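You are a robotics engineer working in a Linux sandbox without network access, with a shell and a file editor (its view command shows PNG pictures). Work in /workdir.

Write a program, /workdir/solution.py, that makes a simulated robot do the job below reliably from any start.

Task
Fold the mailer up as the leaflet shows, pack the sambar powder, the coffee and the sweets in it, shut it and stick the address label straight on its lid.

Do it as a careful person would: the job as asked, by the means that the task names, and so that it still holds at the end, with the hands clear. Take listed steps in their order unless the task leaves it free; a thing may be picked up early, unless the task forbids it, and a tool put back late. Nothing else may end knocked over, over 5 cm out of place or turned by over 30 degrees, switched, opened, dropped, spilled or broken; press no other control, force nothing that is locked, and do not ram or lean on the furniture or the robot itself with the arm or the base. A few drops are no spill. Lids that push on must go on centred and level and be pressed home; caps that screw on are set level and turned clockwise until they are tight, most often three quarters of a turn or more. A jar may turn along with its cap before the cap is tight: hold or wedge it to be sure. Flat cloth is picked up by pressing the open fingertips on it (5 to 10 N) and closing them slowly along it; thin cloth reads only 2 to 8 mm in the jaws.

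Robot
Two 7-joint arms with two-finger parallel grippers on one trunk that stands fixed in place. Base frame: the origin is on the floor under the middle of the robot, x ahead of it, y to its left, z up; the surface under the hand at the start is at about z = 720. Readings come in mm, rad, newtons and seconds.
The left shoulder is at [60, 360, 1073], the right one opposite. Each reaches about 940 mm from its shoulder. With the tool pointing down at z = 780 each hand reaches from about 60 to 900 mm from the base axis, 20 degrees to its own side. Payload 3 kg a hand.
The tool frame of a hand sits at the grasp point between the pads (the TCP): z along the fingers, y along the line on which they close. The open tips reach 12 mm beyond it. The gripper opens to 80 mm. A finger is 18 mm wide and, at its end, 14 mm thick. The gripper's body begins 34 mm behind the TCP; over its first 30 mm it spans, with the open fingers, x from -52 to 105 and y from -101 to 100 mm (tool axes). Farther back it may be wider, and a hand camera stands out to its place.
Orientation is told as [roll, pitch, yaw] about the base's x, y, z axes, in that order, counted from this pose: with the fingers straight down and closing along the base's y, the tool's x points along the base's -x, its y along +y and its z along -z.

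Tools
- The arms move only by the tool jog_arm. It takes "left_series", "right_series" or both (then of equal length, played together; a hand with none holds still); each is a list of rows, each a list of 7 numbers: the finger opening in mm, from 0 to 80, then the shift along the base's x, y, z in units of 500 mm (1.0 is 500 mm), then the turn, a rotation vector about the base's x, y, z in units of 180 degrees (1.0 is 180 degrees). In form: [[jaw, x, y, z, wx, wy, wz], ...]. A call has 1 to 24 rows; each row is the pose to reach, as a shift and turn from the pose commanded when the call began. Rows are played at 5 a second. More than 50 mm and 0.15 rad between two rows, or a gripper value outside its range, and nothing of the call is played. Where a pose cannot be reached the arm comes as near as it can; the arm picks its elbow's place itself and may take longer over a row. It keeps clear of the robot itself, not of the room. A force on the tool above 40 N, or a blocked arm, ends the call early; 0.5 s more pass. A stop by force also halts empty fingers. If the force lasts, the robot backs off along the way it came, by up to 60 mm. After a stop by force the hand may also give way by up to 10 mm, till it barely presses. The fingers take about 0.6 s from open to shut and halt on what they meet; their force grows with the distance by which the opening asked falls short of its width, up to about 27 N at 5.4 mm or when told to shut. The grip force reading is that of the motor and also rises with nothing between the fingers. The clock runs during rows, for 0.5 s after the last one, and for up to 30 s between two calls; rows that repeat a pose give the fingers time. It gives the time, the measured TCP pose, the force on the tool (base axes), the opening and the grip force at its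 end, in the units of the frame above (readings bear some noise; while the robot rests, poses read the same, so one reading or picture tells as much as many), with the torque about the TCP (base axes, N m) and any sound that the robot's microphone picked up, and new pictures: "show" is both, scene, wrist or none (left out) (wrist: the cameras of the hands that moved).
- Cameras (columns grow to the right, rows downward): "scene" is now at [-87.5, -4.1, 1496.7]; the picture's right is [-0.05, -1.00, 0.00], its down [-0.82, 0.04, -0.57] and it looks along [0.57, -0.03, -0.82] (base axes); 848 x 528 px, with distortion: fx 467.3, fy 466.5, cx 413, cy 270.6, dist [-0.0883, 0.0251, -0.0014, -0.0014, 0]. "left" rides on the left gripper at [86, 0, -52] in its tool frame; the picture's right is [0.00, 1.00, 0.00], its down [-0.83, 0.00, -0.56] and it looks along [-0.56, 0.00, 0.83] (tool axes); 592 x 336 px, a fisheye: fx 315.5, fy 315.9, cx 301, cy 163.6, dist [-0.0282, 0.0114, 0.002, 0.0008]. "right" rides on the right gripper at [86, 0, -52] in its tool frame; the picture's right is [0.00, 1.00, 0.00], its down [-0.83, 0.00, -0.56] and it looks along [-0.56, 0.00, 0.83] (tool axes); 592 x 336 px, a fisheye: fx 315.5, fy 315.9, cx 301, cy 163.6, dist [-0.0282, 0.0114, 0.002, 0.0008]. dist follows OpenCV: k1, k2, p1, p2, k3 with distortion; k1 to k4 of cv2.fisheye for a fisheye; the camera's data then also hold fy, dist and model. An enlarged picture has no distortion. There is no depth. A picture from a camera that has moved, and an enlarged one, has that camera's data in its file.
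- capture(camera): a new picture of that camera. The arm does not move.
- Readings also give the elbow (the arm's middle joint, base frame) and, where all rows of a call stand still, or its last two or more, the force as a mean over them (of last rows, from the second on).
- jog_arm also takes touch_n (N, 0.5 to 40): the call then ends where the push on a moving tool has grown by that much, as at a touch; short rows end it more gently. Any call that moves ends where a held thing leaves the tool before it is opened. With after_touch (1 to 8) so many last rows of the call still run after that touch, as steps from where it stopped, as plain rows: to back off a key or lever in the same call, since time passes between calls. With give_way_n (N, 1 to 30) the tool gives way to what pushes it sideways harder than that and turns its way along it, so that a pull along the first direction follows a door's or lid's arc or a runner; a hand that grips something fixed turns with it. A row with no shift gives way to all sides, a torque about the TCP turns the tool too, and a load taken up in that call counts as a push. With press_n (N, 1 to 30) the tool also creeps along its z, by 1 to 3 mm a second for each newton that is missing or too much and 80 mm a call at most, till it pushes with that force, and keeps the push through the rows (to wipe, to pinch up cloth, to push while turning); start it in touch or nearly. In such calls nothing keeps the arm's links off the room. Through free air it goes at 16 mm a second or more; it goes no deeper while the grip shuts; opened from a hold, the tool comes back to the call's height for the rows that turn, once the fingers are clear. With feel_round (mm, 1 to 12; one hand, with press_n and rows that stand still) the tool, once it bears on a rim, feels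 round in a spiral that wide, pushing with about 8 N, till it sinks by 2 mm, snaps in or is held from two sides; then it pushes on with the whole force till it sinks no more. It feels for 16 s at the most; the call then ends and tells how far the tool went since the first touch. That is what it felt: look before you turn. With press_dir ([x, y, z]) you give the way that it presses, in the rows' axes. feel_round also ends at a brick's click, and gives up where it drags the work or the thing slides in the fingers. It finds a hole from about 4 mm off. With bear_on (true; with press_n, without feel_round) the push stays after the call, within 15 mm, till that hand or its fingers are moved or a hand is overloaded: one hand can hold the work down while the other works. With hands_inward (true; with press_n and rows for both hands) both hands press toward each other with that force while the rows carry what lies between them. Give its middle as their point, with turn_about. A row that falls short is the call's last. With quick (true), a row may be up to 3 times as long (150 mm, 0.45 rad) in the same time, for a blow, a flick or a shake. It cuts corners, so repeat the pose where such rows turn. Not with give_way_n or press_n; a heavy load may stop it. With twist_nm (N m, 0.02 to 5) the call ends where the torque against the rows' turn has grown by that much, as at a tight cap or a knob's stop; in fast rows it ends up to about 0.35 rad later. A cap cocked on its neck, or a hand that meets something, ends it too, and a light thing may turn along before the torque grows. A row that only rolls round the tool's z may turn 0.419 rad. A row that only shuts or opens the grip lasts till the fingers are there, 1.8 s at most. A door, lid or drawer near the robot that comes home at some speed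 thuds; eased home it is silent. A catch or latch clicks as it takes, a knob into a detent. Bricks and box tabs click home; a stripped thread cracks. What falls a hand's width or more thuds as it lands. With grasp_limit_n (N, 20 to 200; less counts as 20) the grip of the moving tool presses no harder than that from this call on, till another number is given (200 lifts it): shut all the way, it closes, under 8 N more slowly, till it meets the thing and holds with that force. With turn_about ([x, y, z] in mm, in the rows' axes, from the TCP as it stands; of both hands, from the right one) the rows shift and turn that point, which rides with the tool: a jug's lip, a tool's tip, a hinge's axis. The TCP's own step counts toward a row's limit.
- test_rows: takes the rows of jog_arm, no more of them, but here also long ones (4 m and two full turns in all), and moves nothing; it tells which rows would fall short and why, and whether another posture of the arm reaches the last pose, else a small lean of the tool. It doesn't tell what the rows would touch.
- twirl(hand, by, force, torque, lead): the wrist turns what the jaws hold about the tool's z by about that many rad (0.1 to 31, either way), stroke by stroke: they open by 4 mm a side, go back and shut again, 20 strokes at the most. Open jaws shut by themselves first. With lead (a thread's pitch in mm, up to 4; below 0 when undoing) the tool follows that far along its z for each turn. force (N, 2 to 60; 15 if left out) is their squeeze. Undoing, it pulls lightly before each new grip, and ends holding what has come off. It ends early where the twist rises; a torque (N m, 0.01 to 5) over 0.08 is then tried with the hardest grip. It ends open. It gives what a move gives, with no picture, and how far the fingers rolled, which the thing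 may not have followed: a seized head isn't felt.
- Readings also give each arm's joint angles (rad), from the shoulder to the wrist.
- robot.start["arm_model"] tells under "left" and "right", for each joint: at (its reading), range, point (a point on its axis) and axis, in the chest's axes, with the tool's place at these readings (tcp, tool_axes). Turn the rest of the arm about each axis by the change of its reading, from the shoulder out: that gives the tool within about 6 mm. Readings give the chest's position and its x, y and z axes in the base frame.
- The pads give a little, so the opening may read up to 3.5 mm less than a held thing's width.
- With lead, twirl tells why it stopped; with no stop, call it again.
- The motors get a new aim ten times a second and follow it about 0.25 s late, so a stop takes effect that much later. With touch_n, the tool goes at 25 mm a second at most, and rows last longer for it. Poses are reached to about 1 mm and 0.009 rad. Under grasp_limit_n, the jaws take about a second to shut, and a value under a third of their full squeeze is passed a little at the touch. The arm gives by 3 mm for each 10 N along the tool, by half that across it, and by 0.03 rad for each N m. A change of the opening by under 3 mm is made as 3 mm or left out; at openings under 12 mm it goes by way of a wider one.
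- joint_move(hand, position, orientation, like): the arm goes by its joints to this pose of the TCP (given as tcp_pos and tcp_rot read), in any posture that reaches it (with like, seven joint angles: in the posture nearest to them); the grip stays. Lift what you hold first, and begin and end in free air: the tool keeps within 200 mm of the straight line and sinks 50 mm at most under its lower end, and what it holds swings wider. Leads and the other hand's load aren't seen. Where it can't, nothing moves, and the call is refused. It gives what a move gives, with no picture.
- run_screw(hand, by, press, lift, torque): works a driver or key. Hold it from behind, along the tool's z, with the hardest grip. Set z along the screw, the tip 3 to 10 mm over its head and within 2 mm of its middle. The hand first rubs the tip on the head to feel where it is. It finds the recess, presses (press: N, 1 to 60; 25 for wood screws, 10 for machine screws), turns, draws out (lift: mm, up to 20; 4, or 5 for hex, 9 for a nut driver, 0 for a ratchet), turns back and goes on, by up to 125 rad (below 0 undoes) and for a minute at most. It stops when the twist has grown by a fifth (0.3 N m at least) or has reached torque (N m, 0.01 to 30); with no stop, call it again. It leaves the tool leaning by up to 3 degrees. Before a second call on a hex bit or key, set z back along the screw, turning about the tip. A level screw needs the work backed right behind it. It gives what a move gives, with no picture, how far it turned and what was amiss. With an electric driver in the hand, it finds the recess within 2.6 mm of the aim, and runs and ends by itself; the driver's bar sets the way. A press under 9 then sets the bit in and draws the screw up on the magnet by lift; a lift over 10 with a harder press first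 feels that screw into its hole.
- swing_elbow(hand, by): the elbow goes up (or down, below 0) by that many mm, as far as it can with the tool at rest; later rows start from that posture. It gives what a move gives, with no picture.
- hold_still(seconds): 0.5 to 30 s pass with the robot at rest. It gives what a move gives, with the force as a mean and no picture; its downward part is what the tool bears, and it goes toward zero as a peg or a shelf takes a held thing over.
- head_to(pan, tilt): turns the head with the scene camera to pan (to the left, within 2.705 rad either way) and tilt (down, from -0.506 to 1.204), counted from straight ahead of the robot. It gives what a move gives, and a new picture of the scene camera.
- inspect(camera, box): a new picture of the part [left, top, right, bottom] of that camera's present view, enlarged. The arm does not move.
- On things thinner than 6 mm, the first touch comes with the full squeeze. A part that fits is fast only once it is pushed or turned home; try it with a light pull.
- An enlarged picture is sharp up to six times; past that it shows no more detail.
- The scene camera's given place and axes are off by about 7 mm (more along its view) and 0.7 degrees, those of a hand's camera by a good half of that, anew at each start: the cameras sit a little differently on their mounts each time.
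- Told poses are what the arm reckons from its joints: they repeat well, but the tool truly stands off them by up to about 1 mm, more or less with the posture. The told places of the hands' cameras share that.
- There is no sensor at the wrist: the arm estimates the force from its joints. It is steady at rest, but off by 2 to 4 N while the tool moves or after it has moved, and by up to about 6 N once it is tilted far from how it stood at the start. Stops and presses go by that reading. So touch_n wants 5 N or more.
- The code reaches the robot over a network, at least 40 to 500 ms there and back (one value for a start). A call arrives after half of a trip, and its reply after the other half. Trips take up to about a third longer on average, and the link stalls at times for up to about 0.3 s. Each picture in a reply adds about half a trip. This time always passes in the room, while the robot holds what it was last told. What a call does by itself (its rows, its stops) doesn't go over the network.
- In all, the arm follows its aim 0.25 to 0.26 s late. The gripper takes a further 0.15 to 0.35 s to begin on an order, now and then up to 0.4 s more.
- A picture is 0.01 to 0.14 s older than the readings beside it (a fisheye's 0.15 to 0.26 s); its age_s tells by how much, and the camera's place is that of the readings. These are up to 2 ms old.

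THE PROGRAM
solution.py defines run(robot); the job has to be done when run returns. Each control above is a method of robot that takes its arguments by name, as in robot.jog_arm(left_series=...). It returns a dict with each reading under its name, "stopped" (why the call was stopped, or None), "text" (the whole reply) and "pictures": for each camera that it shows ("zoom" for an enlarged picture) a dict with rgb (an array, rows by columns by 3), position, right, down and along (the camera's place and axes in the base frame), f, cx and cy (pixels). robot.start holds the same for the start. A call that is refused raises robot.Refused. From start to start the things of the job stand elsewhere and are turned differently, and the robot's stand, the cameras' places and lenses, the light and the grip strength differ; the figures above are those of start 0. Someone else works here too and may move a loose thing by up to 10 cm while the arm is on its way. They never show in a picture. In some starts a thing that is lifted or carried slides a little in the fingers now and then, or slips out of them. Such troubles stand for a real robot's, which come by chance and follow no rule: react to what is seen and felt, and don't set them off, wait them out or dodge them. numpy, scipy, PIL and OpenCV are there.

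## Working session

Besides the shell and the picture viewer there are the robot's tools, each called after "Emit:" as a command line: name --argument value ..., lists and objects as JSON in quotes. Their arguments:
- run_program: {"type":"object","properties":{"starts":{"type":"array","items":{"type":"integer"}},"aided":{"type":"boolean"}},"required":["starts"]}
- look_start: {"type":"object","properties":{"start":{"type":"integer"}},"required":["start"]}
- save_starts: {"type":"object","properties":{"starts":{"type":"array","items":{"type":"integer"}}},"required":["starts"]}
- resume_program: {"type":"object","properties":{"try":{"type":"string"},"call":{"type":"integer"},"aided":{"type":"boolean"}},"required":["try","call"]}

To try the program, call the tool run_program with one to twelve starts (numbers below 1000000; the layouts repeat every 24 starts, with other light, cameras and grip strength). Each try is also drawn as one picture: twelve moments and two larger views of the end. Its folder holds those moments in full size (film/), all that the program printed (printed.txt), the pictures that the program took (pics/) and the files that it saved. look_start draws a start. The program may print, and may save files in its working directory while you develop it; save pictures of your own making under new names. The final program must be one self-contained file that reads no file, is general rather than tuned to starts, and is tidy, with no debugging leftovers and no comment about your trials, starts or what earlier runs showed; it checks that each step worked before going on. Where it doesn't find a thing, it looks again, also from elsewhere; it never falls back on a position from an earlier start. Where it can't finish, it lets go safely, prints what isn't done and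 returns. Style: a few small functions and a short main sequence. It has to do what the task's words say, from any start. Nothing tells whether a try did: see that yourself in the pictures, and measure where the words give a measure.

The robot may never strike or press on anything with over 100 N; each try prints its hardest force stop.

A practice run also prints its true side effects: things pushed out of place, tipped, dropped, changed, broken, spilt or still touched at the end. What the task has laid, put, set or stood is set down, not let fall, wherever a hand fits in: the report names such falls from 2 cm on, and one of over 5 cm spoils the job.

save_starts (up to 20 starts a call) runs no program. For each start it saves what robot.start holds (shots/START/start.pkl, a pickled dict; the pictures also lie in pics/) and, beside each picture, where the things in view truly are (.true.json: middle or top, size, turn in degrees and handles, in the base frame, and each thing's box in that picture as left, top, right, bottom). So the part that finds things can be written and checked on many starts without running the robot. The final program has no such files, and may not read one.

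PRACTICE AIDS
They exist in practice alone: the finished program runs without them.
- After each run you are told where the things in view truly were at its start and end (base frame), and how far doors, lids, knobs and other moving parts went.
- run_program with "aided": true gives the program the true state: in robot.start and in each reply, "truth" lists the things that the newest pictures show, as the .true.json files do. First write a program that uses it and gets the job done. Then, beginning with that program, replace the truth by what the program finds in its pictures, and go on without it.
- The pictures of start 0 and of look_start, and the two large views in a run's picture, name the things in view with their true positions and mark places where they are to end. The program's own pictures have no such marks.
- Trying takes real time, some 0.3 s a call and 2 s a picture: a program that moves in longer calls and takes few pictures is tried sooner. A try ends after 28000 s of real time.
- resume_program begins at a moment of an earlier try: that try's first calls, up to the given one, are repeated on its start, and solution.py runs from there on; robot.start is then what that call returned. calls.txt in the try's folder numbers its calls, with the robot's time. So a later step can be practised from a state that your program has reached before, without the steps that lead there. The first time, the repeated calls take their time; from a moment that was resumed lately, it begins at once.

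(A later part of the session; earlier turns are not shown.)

```bash
cd /workdir && wc -l p*.py solution.py && cat p0_core.py
```

```text
   211 p0_core.py
    80 p1_model.py
   222 p2_vision.py
   218 p3_steps.py
   143 p4_pack.py
    65 p5_label.py
    60 p6_plan.py
   225 p7_main.py
     9 p9_run.py
  1372 solution.py
  2605 total
"""Fold a mailer, pack three cartons in it, shut it and stick the address label on its lid.

Lengths are in mm and angles in degrees. The mailer's frame has its origin on the table under the
middle of the base, u to the right, v toward the lid and z up.
"""
import re
from collections import namedtuple
from contextlib import suppress

import cv2
import numpy as np
from numpy.lib.stride_tricks import sliding_window_view
from scipy import ndimage, optimize
from scipy.spatial.transform import Rotation

TABLE = 720.0
X, Y, Z = np.eye(3)
SIDE = {'right': 1, 'left': -1}
OTHER = {'right': 'left', 'left': 'right'}
SHOULDER = {'right': (60, -360), 'left': (60, 360)}


class Trouble(Exception):
    """A step did not come out as it should."""


# ---------------------------------------------------------------- poses and motion

DOWN = np.diag([-1.0, 1.0, -1.0])                                # tool axes at zero roll, pitch and yaw
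UPRIGHT = np.array([[0.0, -1, 0], [-1, 0, 0], [0, 0, -1]])       # jaws close along u, camera toward -v
TIP, THICK = 12.4, 13.5                                          # a fingertip's reach and thickness
FAST, BRISK, SLOW, CREEP = 45.0, 15.0, 5.0, 1.5                  # mm a row
ELBOW_UP = np.array([0.3, 0.0, 0.0, 2.6, 0.5, 0.6, 0.0])         # joint angles in rad
ELBOW_ASIDE = np.array([-1.0, 0.26, 1.3, 2.6, -0.1, 0.6, 0.35])
ELBOW_IN = np.array([1.5, 0.8, -1.35, 2.6, 1.6, 1.05, -0.8])
ELBOW_OUT = np.array([-1.3, 0.6, 1.5, 2.5, -0.7, 0.8, 0.6])

Way = namedtuple('Way', 'p R jaw step')


def rot(axis, angle):
    return Rotation.from_rotvec(np.radians(angle) * np.asarray(axis, float)).as_matrix()


def arc(angle):
    return np.array([np.cos(np.radians(angle)), np.sin(np.radians(angle))])


def attitude(yaw=0.0, to_u=0.0, to_v=0.0):
    """The upright hand, turned by yaw and then leaning toward +u and +v."""
    return rot(X, -to_v) @ rot(Y, to_u) @ rot(Z, yaw) @ UPRIGHT


def foremost(R, way, jaw=0.0):
    """The point of the fingertips, in tool axes, that lies farthest along a direction."""
    corners = np.array([[x, y * (jaw / 2 + THICK), TIP] for x in (-9, 9) for y in (-1, 1)])
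    reach = corners @ R.T @ np.asarray(way, float)
    return corners[reach > reach.max() - 0.01].mean(0)


def between(keys, step):
    """Rows of numbers that lead from key row to key row, changing by no more than step."""
    keys = np.array(keys, float)
    rows = [keys[0]]
    for a, b in zip(keys, keys[1:]):
        rows += list(np.linspace(a, b, int(np.ceil(np.abs(b - a).max() / step)) + 1)[1:])
    return rows


class Frame:
    """A level frame on the table. With side -1 it is mirrored, so that one plan serves both hands."""

    def __init__(self, x, y, yaw, side=1):
        self.pose, self.side = np.array([x, y, yaw], float), side
        self.origin = np.array([x, y, TABLE])
        self.axes = rot(Z, yaw) @ np.diag([side, 1.0, 1.0])

    def of(self, hand):
        return Frame(*self.pose, SIDE[hand])

    def moved(self, u, v, turn=0.0):
        return Frame(*self.world((u, v, 0))[:2], self.pose[2] + turn)

    def near(self, other, within):
        """A degree of turn counts as 2 mm."""
        return np.abs((self.pose - other.pose) * (1, 1, 2)).max() <= within

    def world(self, points):
        return self.origin + np.asarray(points, float) @ self.axes.T

    def local(self, points):
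        return (np.asarray(points, float) - self.origin) @ self.axes

    def way(self, point, R, jaw=0.0, step=FAST, tool=(0, 0, TIP)):
        """The waypoint that puts a point of the tool on a point of this frame."""
        return Way(self.world(np.asarray(point, float) - R @ np.asarray(tool, float)),
                   self.axes @ R @ np.diag([1.0, self.side, 1.0]), jaw, step)


HOME = Frame(470, 0, -90)


def swing_twist(hand, way):
    """An orientation as a lean and a twist, the twist counted within the wrist's range."""
    along = way.R[:, 2]
    lean = Rotation.align_vectors([along], [-Z])[0]
    flat = lean.inv().as_matrix() @ way.R @ DOWN
    x, y = (way.p - 207 * along)[:2] - SHOULDER[hand]
    middle = np.arctan2(y, x) + SIDE[hand] * np.pi / 4
    twist = (np.arctan2(flat[1, 0], flat[0, 0]) - middle + np.pi) % (2 * np.pi) - np.pi + middle
    return np.r_[lean.as_rotvec(), twist]


def rows_between(hand, a, b):
    """Poses from waypoint a to b, close enough together for jog_arm."""
    first, last = swing_twist(hand, a), swing_twist(hand, b)
    count = max(1, int(np.ceil(np.linalg.norm(b.p - a.p) / b.step - 1e-6)))
    while True:
        parts = np.linspace(0, 1, count + 1)
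        angles = first + np.outer(parts, last - first)
        turns = Rotation.from_rotvec(angles[:, :3]) * Rotation.from_rotvec(np.outer(angles[:, 3], Z))
        if (turns[1:] * turns[:-1].inv()).magnitude().max() < 0.147:
            return [Way(a.p + f * (b.p - a.p), R @ DOWN, a.jaw + f * (b.jaw - a.jaw), b.step)
                    for f, R in zip(parts[1:], turns.as_matrix()[1:])]
        count += 1


class Arms:
    """Plays waypoints and keeps what each hand was last told and what the robot last replied."""

    def __init__(self, robot):
        self.robot, self.reply, self.heard, self.labeller = robot, robot.start, '', None
        self.at = {hand: self.measured(hand, self.gap(hand)) for hand in SIDE}

    def gap(self, hand):
        return float(self.reply[hand + '_finger_gap'])

    def force(self, hand):
        return np.array(self.reply[hand + '_force'], float)

    def measured(self, hand, jaw):
        R = Rotation.from_euler('xyz', self.reply[hand + '_tcp_rot']).as_matrix() @ DOWN
        return Way(np.array(self.reply[hand + '_tcp_pos'], float), R, jaw, FAST)

    def jaws(self, hand, *openings):
        return [self.at[hand]._replace(jaw=jaw) for jaw in openings]

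    def raised(self, hand, by, step=FAST):
        return self.at[hand]._replace(p=self.at[hand].p + by * Z, step=step)

    def at_height(self, hand, z, step=FAST):
        return self.raised(hand, TABLE + TIP + z - self.at[hand].p[2], step)

    def drawn_back(self, hand, by, step=FAST):
        return self.at[hand]._replace(p=self.at[hand].p - by * self.at[hand].R[:, 2], step=step)

    def wait(self, seconds):
        self.reply = self.robot.hold_still(seconds=seconds)

    def swing(self, hand, way, posture):
        """Goes by the joints to a waypoint in free air, with the arm as near to a posture as it can be there."""
        for like in between([self.reply[hand + '_joint angles'], posture], 1.0)[1:]:
            self.reply = self.robot.joint_move(hand=hand, position=way.p.tolist(), like=like.tolist(),
                                               orientation=Rotation.from_matrix(way.R @ DOWN).as_euler('xyz').tolist())
            self.at[hand] = way._replace(jaw=self.at[hand].jaw)

    def unwind(self, hand, way, posture):
        self.move(hand, [way])
        self.swing(hand, way, posture)

    def move(self, hand, ways, **options):
        self.move_both({hand: ways}, **options)

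    def rows(self, plans):
        """For each row of a move, the poses of the hands that take part."""
        paths = {hand: [row for a, b in zip([self.at[hand]] + ways, ways) for row in rows_between(hand, a, b)]
                 for hand, ways in plans.items()}
        return [{hand: path[:i + 1][-1] for hand, path in paths.items()} for i in range(max(map(len, paths.values())))]

    def move_both(self, plans, **options):
        """Moves the hands together. After a first stop, or a row just out of reach, they are eased back onto their paths."""
        rows, resting, stops, why = self.rows(plans), dict(self.at), 0, ''
        while rows:
            easing = why and self.rows({hand: [way._replace(step=SLOW)] for hand, way in {**resting, **rows[0]}.items()})
            played, why = self.play((easing or rows)[:24], options)
            rows = rows if easing else rows[played - 1:]
            stops += bool(self.reply['stopped'])
            aims = {} if self.reply['stopped'] else rows.pop(0)
            if stops > 1 or any(np.linalg.norm(way.p - self.at[hand].p) > 20 for hand, way in aims.items()):
                raise Trouble(why)

    def series(self, rows):
        def numbers(start, way):
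            return np.r_[np.clip(way.jaw, 0, 80), (way.p - start.p) / 500, Rotation.from_matrix(way.R @ start.R.T).as_rotvec() / np.pi].tolist()

        return {hand + '_series': [numbers(self.at[hand], row[hand]) for row in rows] for hand in rows[0]}

    def can_reach(self, hand, ways):
        return 'fall short' not in self.robot.test_rows(**self.series([{hand: way} for way in ways]))['text']

    def play(self, rows, options):
        """One call of jog_arm. Gives the number of the row at which it ended, and why if it ended early."""
        self.reply = self.robot.jog_arm(**self.series(rows), **options)
        self.heard += self.reply['text']
        why = self.reply['stopped'] or ''.join(re.findall('out of reach.*', self.reply['text']))
        played = min(len(rows), int((re.findall(r'row (\d+)', why) or [24])[0]))
        self.at.update(rows[played - 1])
        if why:
            short = [hand for hand in SIDE if self.reply['stopped'] or f'{hand} hand out of reach' in self.reply['text']]
            self.at.update({hand: self.measured(hand, self.at[hand].jaw) for hand in short})
        return played, why
```

```bash
cd /workdir && cat p3_steps.py p4_pack.py
```

```text
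# ---------------------------------------------------------------- holding and moving the mailer

def hover(F, u=230, v=-30, z=170):
    return F.way((u, v, z), attitude(0, 22, 12))


def pressing(F, u, v, R, jaw, depth):
    """Waypoints that set the fingertips down on the flat card and press."""
    tool = foremost(R, -Z, jaw)
    return [F.way((u, v, z), R, jaw, step, tool) for z, step in ((130, FAST), (30, 25), (7, 8), (3 - depth, CREEP))]


def lift_off(arms, hand, by=110):
    return [arms.raised(hand, 12, 4), arms.raised(hand, by)]


def carried(way, start, goal):
    """Waypoints that take a hand along while the mailer's frame goes from start to goal."""
    point, R = start.local(way.p), start.axes.T @ way.R
    scale = np.array([1, 1, 4])
    return [Frame(*pose / scale).way(point, R, way.jaw, tool=(0, 0, 0))
            for pose in between([start.pose * scale, goal.pose * scale], 12)]


def drag(arms, M, goal):
    """Slides the flat blank under the fingertips of both hands."""
    arms.move_both({hand: pressing(M.of(hand), 125, 0, attitude(25 * SIDE[hand], 0, 20), 0, 4) for hand in SIDE})
    arms.move_both({hand: carried(arms.at[hand], M, goal) for hand in SIDE})
    arms.move_both({hand: lift_off(arms, hand) for hand in SIDE})


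def hold_front(arms, M, hand, u=62, lean=15):
    """Pinches the front wall upright and bears on it a little."""
    F, R = M.of(hand), attitude(90, lean)
    arms.move(hand, [F.way((u + lean, -85, 140), R, 50), F.way((u + lean, -60, 85), R, 50, 25), F.way((u, -57, 39), R, 50, BRISK)]
              + [F.way((u, -54.5, 39), R, jaw) for jaw in (30, 15, 0, 0)] + [F.way((u, -54.5, 36), R, 0, CREEP)])
    if not 1.5 < arms.gap(hand) < 5:
        raise Trouble('the front wall is not in the jaws')


def carry(arms, hand, M, goal):
    """Slides the mailer by its pinched front wall."""
    arms.move(hand, [arms.raised(hand, 3, CREEP)])
    arms.move_both({each: carried(arms.at[each], M, goal) for each in SIDE})
    arms.move(hand, [arms.raised(hand, -3, CREEP)])


def let_go(arms, M, hand):
    arms.move(hand, arms.jaws(hand, 45, 45))
    up = arms.drawn_back(hand, 60, 25)
    arms.move(hand, [up, up._replace(p=up.p + M.axes @ (0, -10, 40)), hover(M.of(hand))])


def tipping(F, way, angles):
    """Waypoints that tip the held mailer onto the flap on the holder's side."""
    pivot = F.world((165, 0, 0))
    turns = [rot(F.axes[:, 1], F.side * angle) for angle in angles]
    return [Way(pivot + R @ (way.p - pivot) + min(angle, 4) * Z, R @ way.R, 0, FAST) for R, angle in zip(turns, angles)]


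# ---------------------------------------------------------------- folding

def pry_front(arms, M):
    """Lifts the front wall by the friction of a fingertip's corner on its edge."""
    F, R = M.of('right'), attitude(-25, 0, 2)
    tool = foremost(R, Y)

    def at(angle, reach, z, step):
        c, s = arc(angle)
        return F.way((40, -54 + min(4, angle / 3) - reach * c - 1.8 * s, 1.5 + z + reach * s - 1.8 * c), R, 0, step, tool)

    arms.move('right', [at(0, 76, 90, FAST), at(0, 76, 25, 25), at(0, 76, 6, 8), at(0, 74, 1, CREEP), at(0, 62.5, 1, CREEP),
                        at(0, 62.5, -1.8, CREEP), at(0, 62.5, -1.8, CREEP)])
    arms.move('right', [at(a, np.interp(a, [20, 50], [62.5, 64]), 0, SLOW) for a in [1, 2, *range(4, 68, 3)]])
    arms.move('right', [at(67, 76, 0, 4), at(67, 95, 0, BRISK), at(15, 100, 0, FAST)])


def crease_front(arms, M):
    F = M.of('right')

    def at(angle, reach, step=BRISK):
        c, s = arc(angle)
        R = attitude(0, 0, -np.interp(angle, [90, 135], [20, 28]))
        return F.way((50, -54 - reach * c - 1.5 * s, 1.5 + reach * s - 1.5 * c), R, 0, step, (-9, 0, TIP))

    arms.move('right', [at(10, 92), at(10, 72)] + [at(*key) for key in between([(10, 72), (40, 50), (60, 50)], 5)]
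              + [at(a, 50) for a in (70, 80, 90, 100, 110, 120, 128, 133, 136, 138, 140)])
    arms.wait(8)
    arms.move('right', [at(a, 50) for a in range(123, 50, -12)] + [at(66, 95, FAST), hover(F)])


def behind_back(angle, reach, u):
    """A point on the outside of the back wall or of the lid in line with it."""
    c, s = arc(angle)
    return np.array([u, 54 + reach * c + 1.5 * s, 1.5 + reach * s - 1.5 * c])


def fork(M, angle, reach, u, follow, swing, lean, step=FAST):
    """The open right hand round the side of the tuck flap, one finger behind it."""
    return M.way(behind_back(angle, reach, u), rot(X, follow) @ rot(Z, swing) @ attitude(0, lean), 80, step, (0, -40, TIP))


def lift_back(arms, M):
    """Tips the held blank to get a finger under the tuck flap, and lifts lid and back wall off the table by it."""
    L, grip = M.of('left'), arms.at['left']
    arms.move_both({'left': tipping(L, grip, range(3, 16, 3)), 'right': [fork(M, 40, 230, 190, 0, 0, 30)]})
    arms.move('right', [fork(M, 20, 210, 165, 0, 0, 55), fork(M, 9, 202, 140, 0, 0, 55, 20), fork(M, 9, 202, 54, 0, 0, 55, BRISK)])
    arms.move('left', tipping(L, grip, (12, 9, 6, 4, 2, 1)))
    arms.move('left', arms.jaws('left', 45, 45))
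    arms.move('left', [arms.raised('left', 70, 25)] + pressing(L, 50, -20, attitude(0, 24, 8), 40, 7))
    keys = [(9, 202, 54, 0, 0, 55), (15, 204, 54, 8, 8, 64), (40, 210, 53, 36, 32, 78), (65, 211, 50, 62, 50, 88), (75, 211, 50, 70, 52, 90)]
    arms.move('right', [fork(M, *key) for key in between(keys, 7)])
    arms.wait(1)
    arms.move('right', [fork(M, *key) for key in between([keys[-1], (38, 211, 50, 36, 36, 80)], 8)])
    arms.move('left', lift_off(arms, 'left'))


def swing_back(arms, M):
    keys = [(38, 211, 50, 36, 36, 80), (65, 211, 45, 62, 58, 88), (85, 211, 40, 80, 72, 90), (120, 208, 35, 80, 75, 90)]
    arms.move('right', [fork(M, *key) for key in between(keys, 7)])
    arms.wait(3)
    arms.move('right', [fork(M, a, 210, 35, 80, 75, 90) for a in range(112, 50, -8)] + [fork(M, 56, 265, 35, 70, 75, 90, 25)])


def crease_back(arms, M):
    F = M.of('right')

    def at(angle, reach, lean, step=FAST):
        return F.way(behind_back(angle, reach, 25), attitude(90, 12, lean), 0, step, (0, THICK, TIP))

    arms.move('right', arms.jaws('right', 40, 0) + [at(55, 255, 12), at(49, 218, 14, 20)] + [at(a, 206, min(a / 3, 35)) for a in range(55, 128, 8)]
              + [at(130, 85, 35, 20), at(134, 64, 32, 10), at(148, 64, 26, 2.5)])
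    arms.wait(10)
    arms.move('right', [at(134, 64, 32, 10), at(130, 85, 35, 20)] + [at(a, 206, min(a / 3, 35), 30) for a in range(124, 70, -8)]
              + [at(76, 270, 12), F.way((230, 60, 290), attitude(90)), F.way((280, 0, 250), attitude(90))])


def push_back_ear(arms, M, hand):
    F = M.of(hand)

    def at(angle, reach, z, turn, out, behind, jaw, step=BRISK):
        c, s = arc(angle)
        return F.way((90 + reach * c + 1.5 * s, 57 - reach * s + 1.5 * c, z), rot(Z, -turn) @ attitude(90, out, behind),
                     jaw, step, (-9, -jaw / 2, TIP))

    keys = [(-20, 38, 35, -12, 36, -3, 80), (0, 36, 35, -8, 37, 0, 78), (25, 36, 38, 25, 37, 7, 60), (50, 37, 40, 43, 34, 15, 58),
            (65, 36, 41, 58, 31, 15, 55), (90, 30, 41, 78, 26, 15, 50), (100, 29, 41, 82, 24, 14, 48),
            (120, 31, 41, 86, 24, 12, 46), (140, 35, 41, 88, 24, 12, 44), (158, 42, 41, 88, 24, 12, 44)]
    arms.move(hand, [at(-10, 90, 110, -8, 26, -3, 80, FAST), at(-16, 62, 58, -12, 36, -3, 80, 25)] + [at(*key) for key in between(keys, 10)])
    arms.wait(4)
    arms.move(hand, [at(a, r, 41, 88, 20, 12, 44) for a, r in ((140, 38), (120, 35), (95, 32), (70, 35))] + [at(70, 55, 100, 90, 10, 12, 44, 25), hover(F)])


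def push_front_ear(arms, M, hand):
    F = M.of(hand)

    def at(u, v, z=30, step=BRISK):
        return F.way((u, v, z), attitude(0, 12), 0, step)

    arms.move(hand, [at(138, -94, 100, FAST), at(138, -94), at(138, -48), at(126, -18), at(98, -14), at(68, -24, step=8)])
    arms.wait(4)
    arms.move(hand, [at(98, -18), at(122, -20), at(126, -20, 105, 25), hover(F)])


def square_back(arms, M, hand):
    """Pushes the back wall upright, so that its ear lies low enough for the side wall to roll over it."""
    F = M.of(hand)

    def at(v, z, step=20, u=45):
        return F.way((u, v, z), attitude(0, 10, -6), 0, step, (9, 0, TIP))

    arms.move(hand, [at(20, 275, FAST, 230), at(160, 260, FAST), at(160, 200), at(100, 207, 10), at(27, 210, 10)])
    arms.wait(3)
    arms.move(hand, [at(100, 210, 8), at(100, 265), at(20, 275, FAST, 230), hover(F)])


def raise_side(arms, M, hand):
    F, holder = M.of(hand), OTHER[hand]

    def under(angle, reach, lean, jaw, step=20):
        c, s = arc(angle)
        return F.way((93 + reach * c + 1.5 * s, -14, 1.5 + reach * s - 1.5 * c), attitude(0, lean), jaw, step, (0, -jaw / 2, TIP))

    grip = arms.at[holder]
    arms.move_both({holder: tipping(M.of(holder), grip, (2, 4, 6, 8)), hand: [under(35, 195, 20, 70, FAST)]})
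    arms.move(hand, [under(8, 160, 28, 70), under(9.5, 135, 28, 70, 8), under(13, 133, 28, 70, 8)])
    arms.move_both({holder: tipping(M.of(holder), grip, (6, 4, 2, 1, 0)), hand: [under(20, 130, 25, 70, 4)]})
    keys = [(20, 130, 25, 70), (50, 122, 15, 60), (75, 118, 8, 45), (94, 118, 0, 45)]
    arms.move(hand, [under(*key) for key in between(keys, 7)])
    arms.wait(3)
    arms.move(hand, [under(a, 122, 8, 60) for a in range(85, 34, -10)] + [under(38, 175, 10, 60), F.way((215, -14, 150), attitude(0, 25))])


def roll_side(arms, M, hand):
    """Sweeps the inner wall over and squeezes it to the outer. Rocking the jaws works the tabs in, and the palm presses them home."""
    F = M.of(hand)

    def at(u, z, lean, jaw, step=10):
        return F.way((u, -12, z), attitude(0, lean), jaw, step, (0, jaw / 2, TIP))

    def rock(jaw, *leans):
        return [at(89.5 - jaw / 2 - lean / 6, 31, lean, jaw, SLOW) for lean in leans]

    arms.move(hand, [at(215, 92, 25, 0, 20), at(182, 92, 25, 0), at(145, 108, 18, 0), at(110, 112, 8, 20), at(86, 106, 0, 60), at(68, 90, 0, 70)])
    arms.move(hand, [at(62, 70, 0, 70, SLOW), at(62, 52, 0, 60, SLOW)]
              + [at(*key) for key in between([(62, 52, 0, 60), (62, 48, 0, 36), (68, 36, 0, 29), (72, 28, 0, 25)], 4)])
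    arms.heard = ''
    for lean, jaw in ((-6, 22), (6, 13), (6, 13)):
        arms.move(hand, rock(jaw, lean, lean) + rock(0, lean, lean, lean, lean, lean / 2, 3, 3, 0, -3, -6, -9, -9))
        arms.move(hand, rock(13, -9, -9, -4, 0))
        arms.move(hand, [at(83, 17, 0, 13, CREEP)] * 3 + rock(13, 0))
        if 'click' in arms.heard:
            break
    arms.move(hand, rock(40, 0, 0) + [at(69.5, 110, 0, 40, 25), hover(F)])
    if 'click' not in arms.heard:
        raise Trouble('the tabs have not clicked home')


# ---------------------------------------------------------------- packing and shutting

def move_carton(arms, ways):
    arms.move('left', ways)
    if not 38 < arms.gap('left') < 47:
        raise Trouble('the carton is not in the jaws')


def over_carton(C, z, jaw, step=FAST):
    return C.way((0, 0, z), attitude(0, 0, -5), jaw, step)


def approach_carton(arms, C):
    arms.move('left', [over_carton(C, 105, 80)])
    return 'left'


def gauge_carton(arms, eyes, patch, C):
    """Looks at the carton from just above it. Gives its frame and its height, on the board or beside it."""
    for _ in range(3):
        arms.move('left', [over_carton(C, 50, 80, 25)])
        view = eyes.view('left')
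        aim, (C, score, top) = C, max(((*find_patch(view, patch, C, top, 60, 30), top) for top in (18, 23, 27)), key=lambda found: found[1])
        if score < 0.75:
            break
        shift = elbow_room(view, C, top)
        if abs(shift) > 4:
            shove(arms, over_carton(C, top, 0), C.moved(shift, 0).origin - C.origin)
            C = C.moved(shift, 0)
        elif C.near(aim, 12):
            return C, top
    raise Trouble('the carton has moved')


def elbow_room(view, C, top):
    """How far sideways a carton has to go for a finger to fit between it and the next."""
    shift = 0.0
    for patch in CARTONS.values():
        other, score = find_patch(view, patch, C, top, 90)
        u, v, _ = C.local(level_grid(other, 0, (22, 38), 2)).reshape(-1, 3).T
        if score > 0.7 and not other.near(C, 20):
            shift -= np.sign(u.mean()) * (54 - np.abs(u[np.abs(v) < 14]).min(initial=54))
    return shift


def shove(arms, way, by):
    """Slides a carton under the shut fingertips, which the waypoint sets on its top."""
    arms.move('left', [way._replace(p=way.p + part * by + z * Z, step=step) for part, z, step in
                       ((0, 22, 25), (0, 22, 25), (0, 22, 25), (0, 4, 8), (0, -2, CREEP), (1, -2, 3), (1, 8, 3), (1, 22, 8))])


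def pick(arms, C, top):
    """Takes a carton by the upper part of its long sides."""
    arms.move('left', [over_carton(C, top + 12, 60)] * 3 + [over_carton(C, top + 2, 60, 8), over_carton(C, top - 5, 60, 2)])
    if arms.measured('left', 0).p[2] > arms.at['left'].p[2] + 3:
        raise Trouble('a finger has come down on something')
    arms.move('left', [over_carton(C, top - 9, 60, 2)])
    arms.move('left', arms.jaws('left', 52, 0), grasp_limit_n=20)
    move_carton(arms, [over_carton(C, 46, 0, 8)])


def over_place(M, u, z, jaw, step=FAST, inward=0.1):
    """The hand is wider than the box, so it leans away from the near wall."""
    return M.way(((1 - inward) * u, 1, z), rot(Y, -17 * np.sign(u)) @ attitude(0, 0, -5), jaw, step)


def put(arms, M, u):
    """Brings the carton round to the front of the box, lifts it over the wall and sets it down inside."""
    z = 19 if u else 29
    move_carton(arms, [over_carton(M.moved(*spot), height, 0, 30) for *spot, height in
                       ((-220, -40, 46), (-125, -104, 46), (0.9 * u, -104, 94), (0.9 * u, 1, 94), (0.9 * u, 1, 50))])
    move_carton(arms, [over_place(M, u, z + 14, 0), over_place(M, u, z, 0, 3, 0)])
    arms.move('left', arms.jaws('left', 48, 48))
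    arms.move('left', [over_place(M, u, z + 22, 48, 4, 0.05), over_place(M, u, 120, 48, 25)], grasp_limit_n=200)


def put_back(arms, C, top):
    """Sets a carton that is still in the jaws down where it was taken from."""
    if 38 < arms.gap('left') < 47:
        arms.move('left', [arms.at_height('left', 105, BRISK), over_carton(C, 105, 0, 25), over_carton(C, top - 8, 0, 8)])
        arms.move('left', arms.jaws('left', 60, 60))


def fold_wing(arms, M, hand):
    """Pushes the wing round with one finger and squeezes it against the lid, which the other finger backs."""
    F = M.of(hand)

    def at(u, v, jaw=36, z=130, step=10):
        return F.way((u, v, z), attitude(-90, 75), jaw, step, (0, -jaw / 2, TIP))

    arms.move(hand, [F.way((260, 20, 200), attitude(-90, 40), 36), at(175, 82, z=150, step=FAST), at(122, 82, step=20),
                     at(122, 45), at(108, 29), at(90, 26), at(49, 26)])
    arms.move(hand, [at(49, 56.5 - jaw, jaw) for jaw in (30, 24, 19, 16, 16)])
    arms.wait(6)
    arms.move(hand, [at(49, 33, 24), at(49, 26), at(110, 26), at(170, 10, z=160, step=FAST), hover(F, 270)])


def on_lid(shut, along, deep):
    """A point so far along the lid and so far inside it, with the lid swung forward from upright by shut."""
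    c, s = arc(shut)
    return np.array([0, 55 - along * s - deep * c, 69.8 + along * c - deep * s])


def on_tuck(shut, fold, reach, outside=0.0):
    c, s = arc(fold)
    return on_lid(shut, 104.5 + reach * c + outside * s, reach * s - outside * c)


def crease_tuck(arms, M, start):
    """Pinches the tuck flap from the side and rolls it forward."""
    def at(fold, shut, u=57, jaw=0, step=BRISK):
        return M.way(on_tuck(shut, fold, 50) + u * X, rot(X, fold + shut) @ attitude(-90, 82), jaw, step)

    arms.move('right', [M.way((260, 20, 230), attitude(-90, 40), 50), at(*start, 120, 50, FAST)] + [at(*start, jaw=jaw) for jaw in (50, 25, 0, 0)])
    arms.move('right', [at(*key) for key in between([start, (start[0] + 15, 7), (60, 7), (90, 4)], 5)])
    arms.wait(8)
    arms.move('right', [at(*key) for key in between([(90, 4), (50, 2)], 6)] + [at(50, 2, jaw=28)] * 2 + [at(50, 2, 140, 28)])


def tuck_in(arms, M, ajar):
    """Cages lid and tuck flap between the fingers and leads the flap in behind the front wall."""
    def cage(shut, fold, jaw=None):
        rear, front = on_lid(shut, 46, -1.5), on_tuck(shut, 111, 42, 1.5)
        lean = np.degrees(np.arctan2(front[2] - rear[2], rear[1] - front[1]))
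        jaw = jaw or np.linalg.norm(front - rear)
        return M.way(on_tuck(shut, fold, 42, 1.5), attitude(90, 0, lean), jaw, BRISK, (0, jaw / 2, TIP))

    first, caged = cage(ajar + 2, 42, 80), min(ajar + 8, 44)
    arms.move('right', [M.way((220, 40, 280), attitude(0, 30), 80), first._replace(p=first.p + 120 * Z), first]
              + [cage(*key, 80) for key in between([(ajar + 2, 42), (caged, 111)], 6)])
    arms.move('right', [cage(caged, 111, jaw) for jaw in (74, 68, 63, None)] + [cage(*key) for key in between([(caged, 111), (64, 111)], 2)])


def over_lid(M, v, z, lean, jaw, step=CREEP):
    return M.way((0, v, z), attitude(90, 0, lean), jaw, step, (0, -jaw / 2, TIP))


def press_lid(arms, M):
    arms.move('right', [over_lid(M, *key) for key in ((13, 85, -11, 61), (13, 79, -5, 66), (12, 75, 0, 70), (11, 71, 6, 70))])
    arms.wait(8)
    arms.move('right', [over_lid(M, 11, 86, 6, 70), over_lid(M, 11, 170, 6, 70, 25), hover(M)])
```

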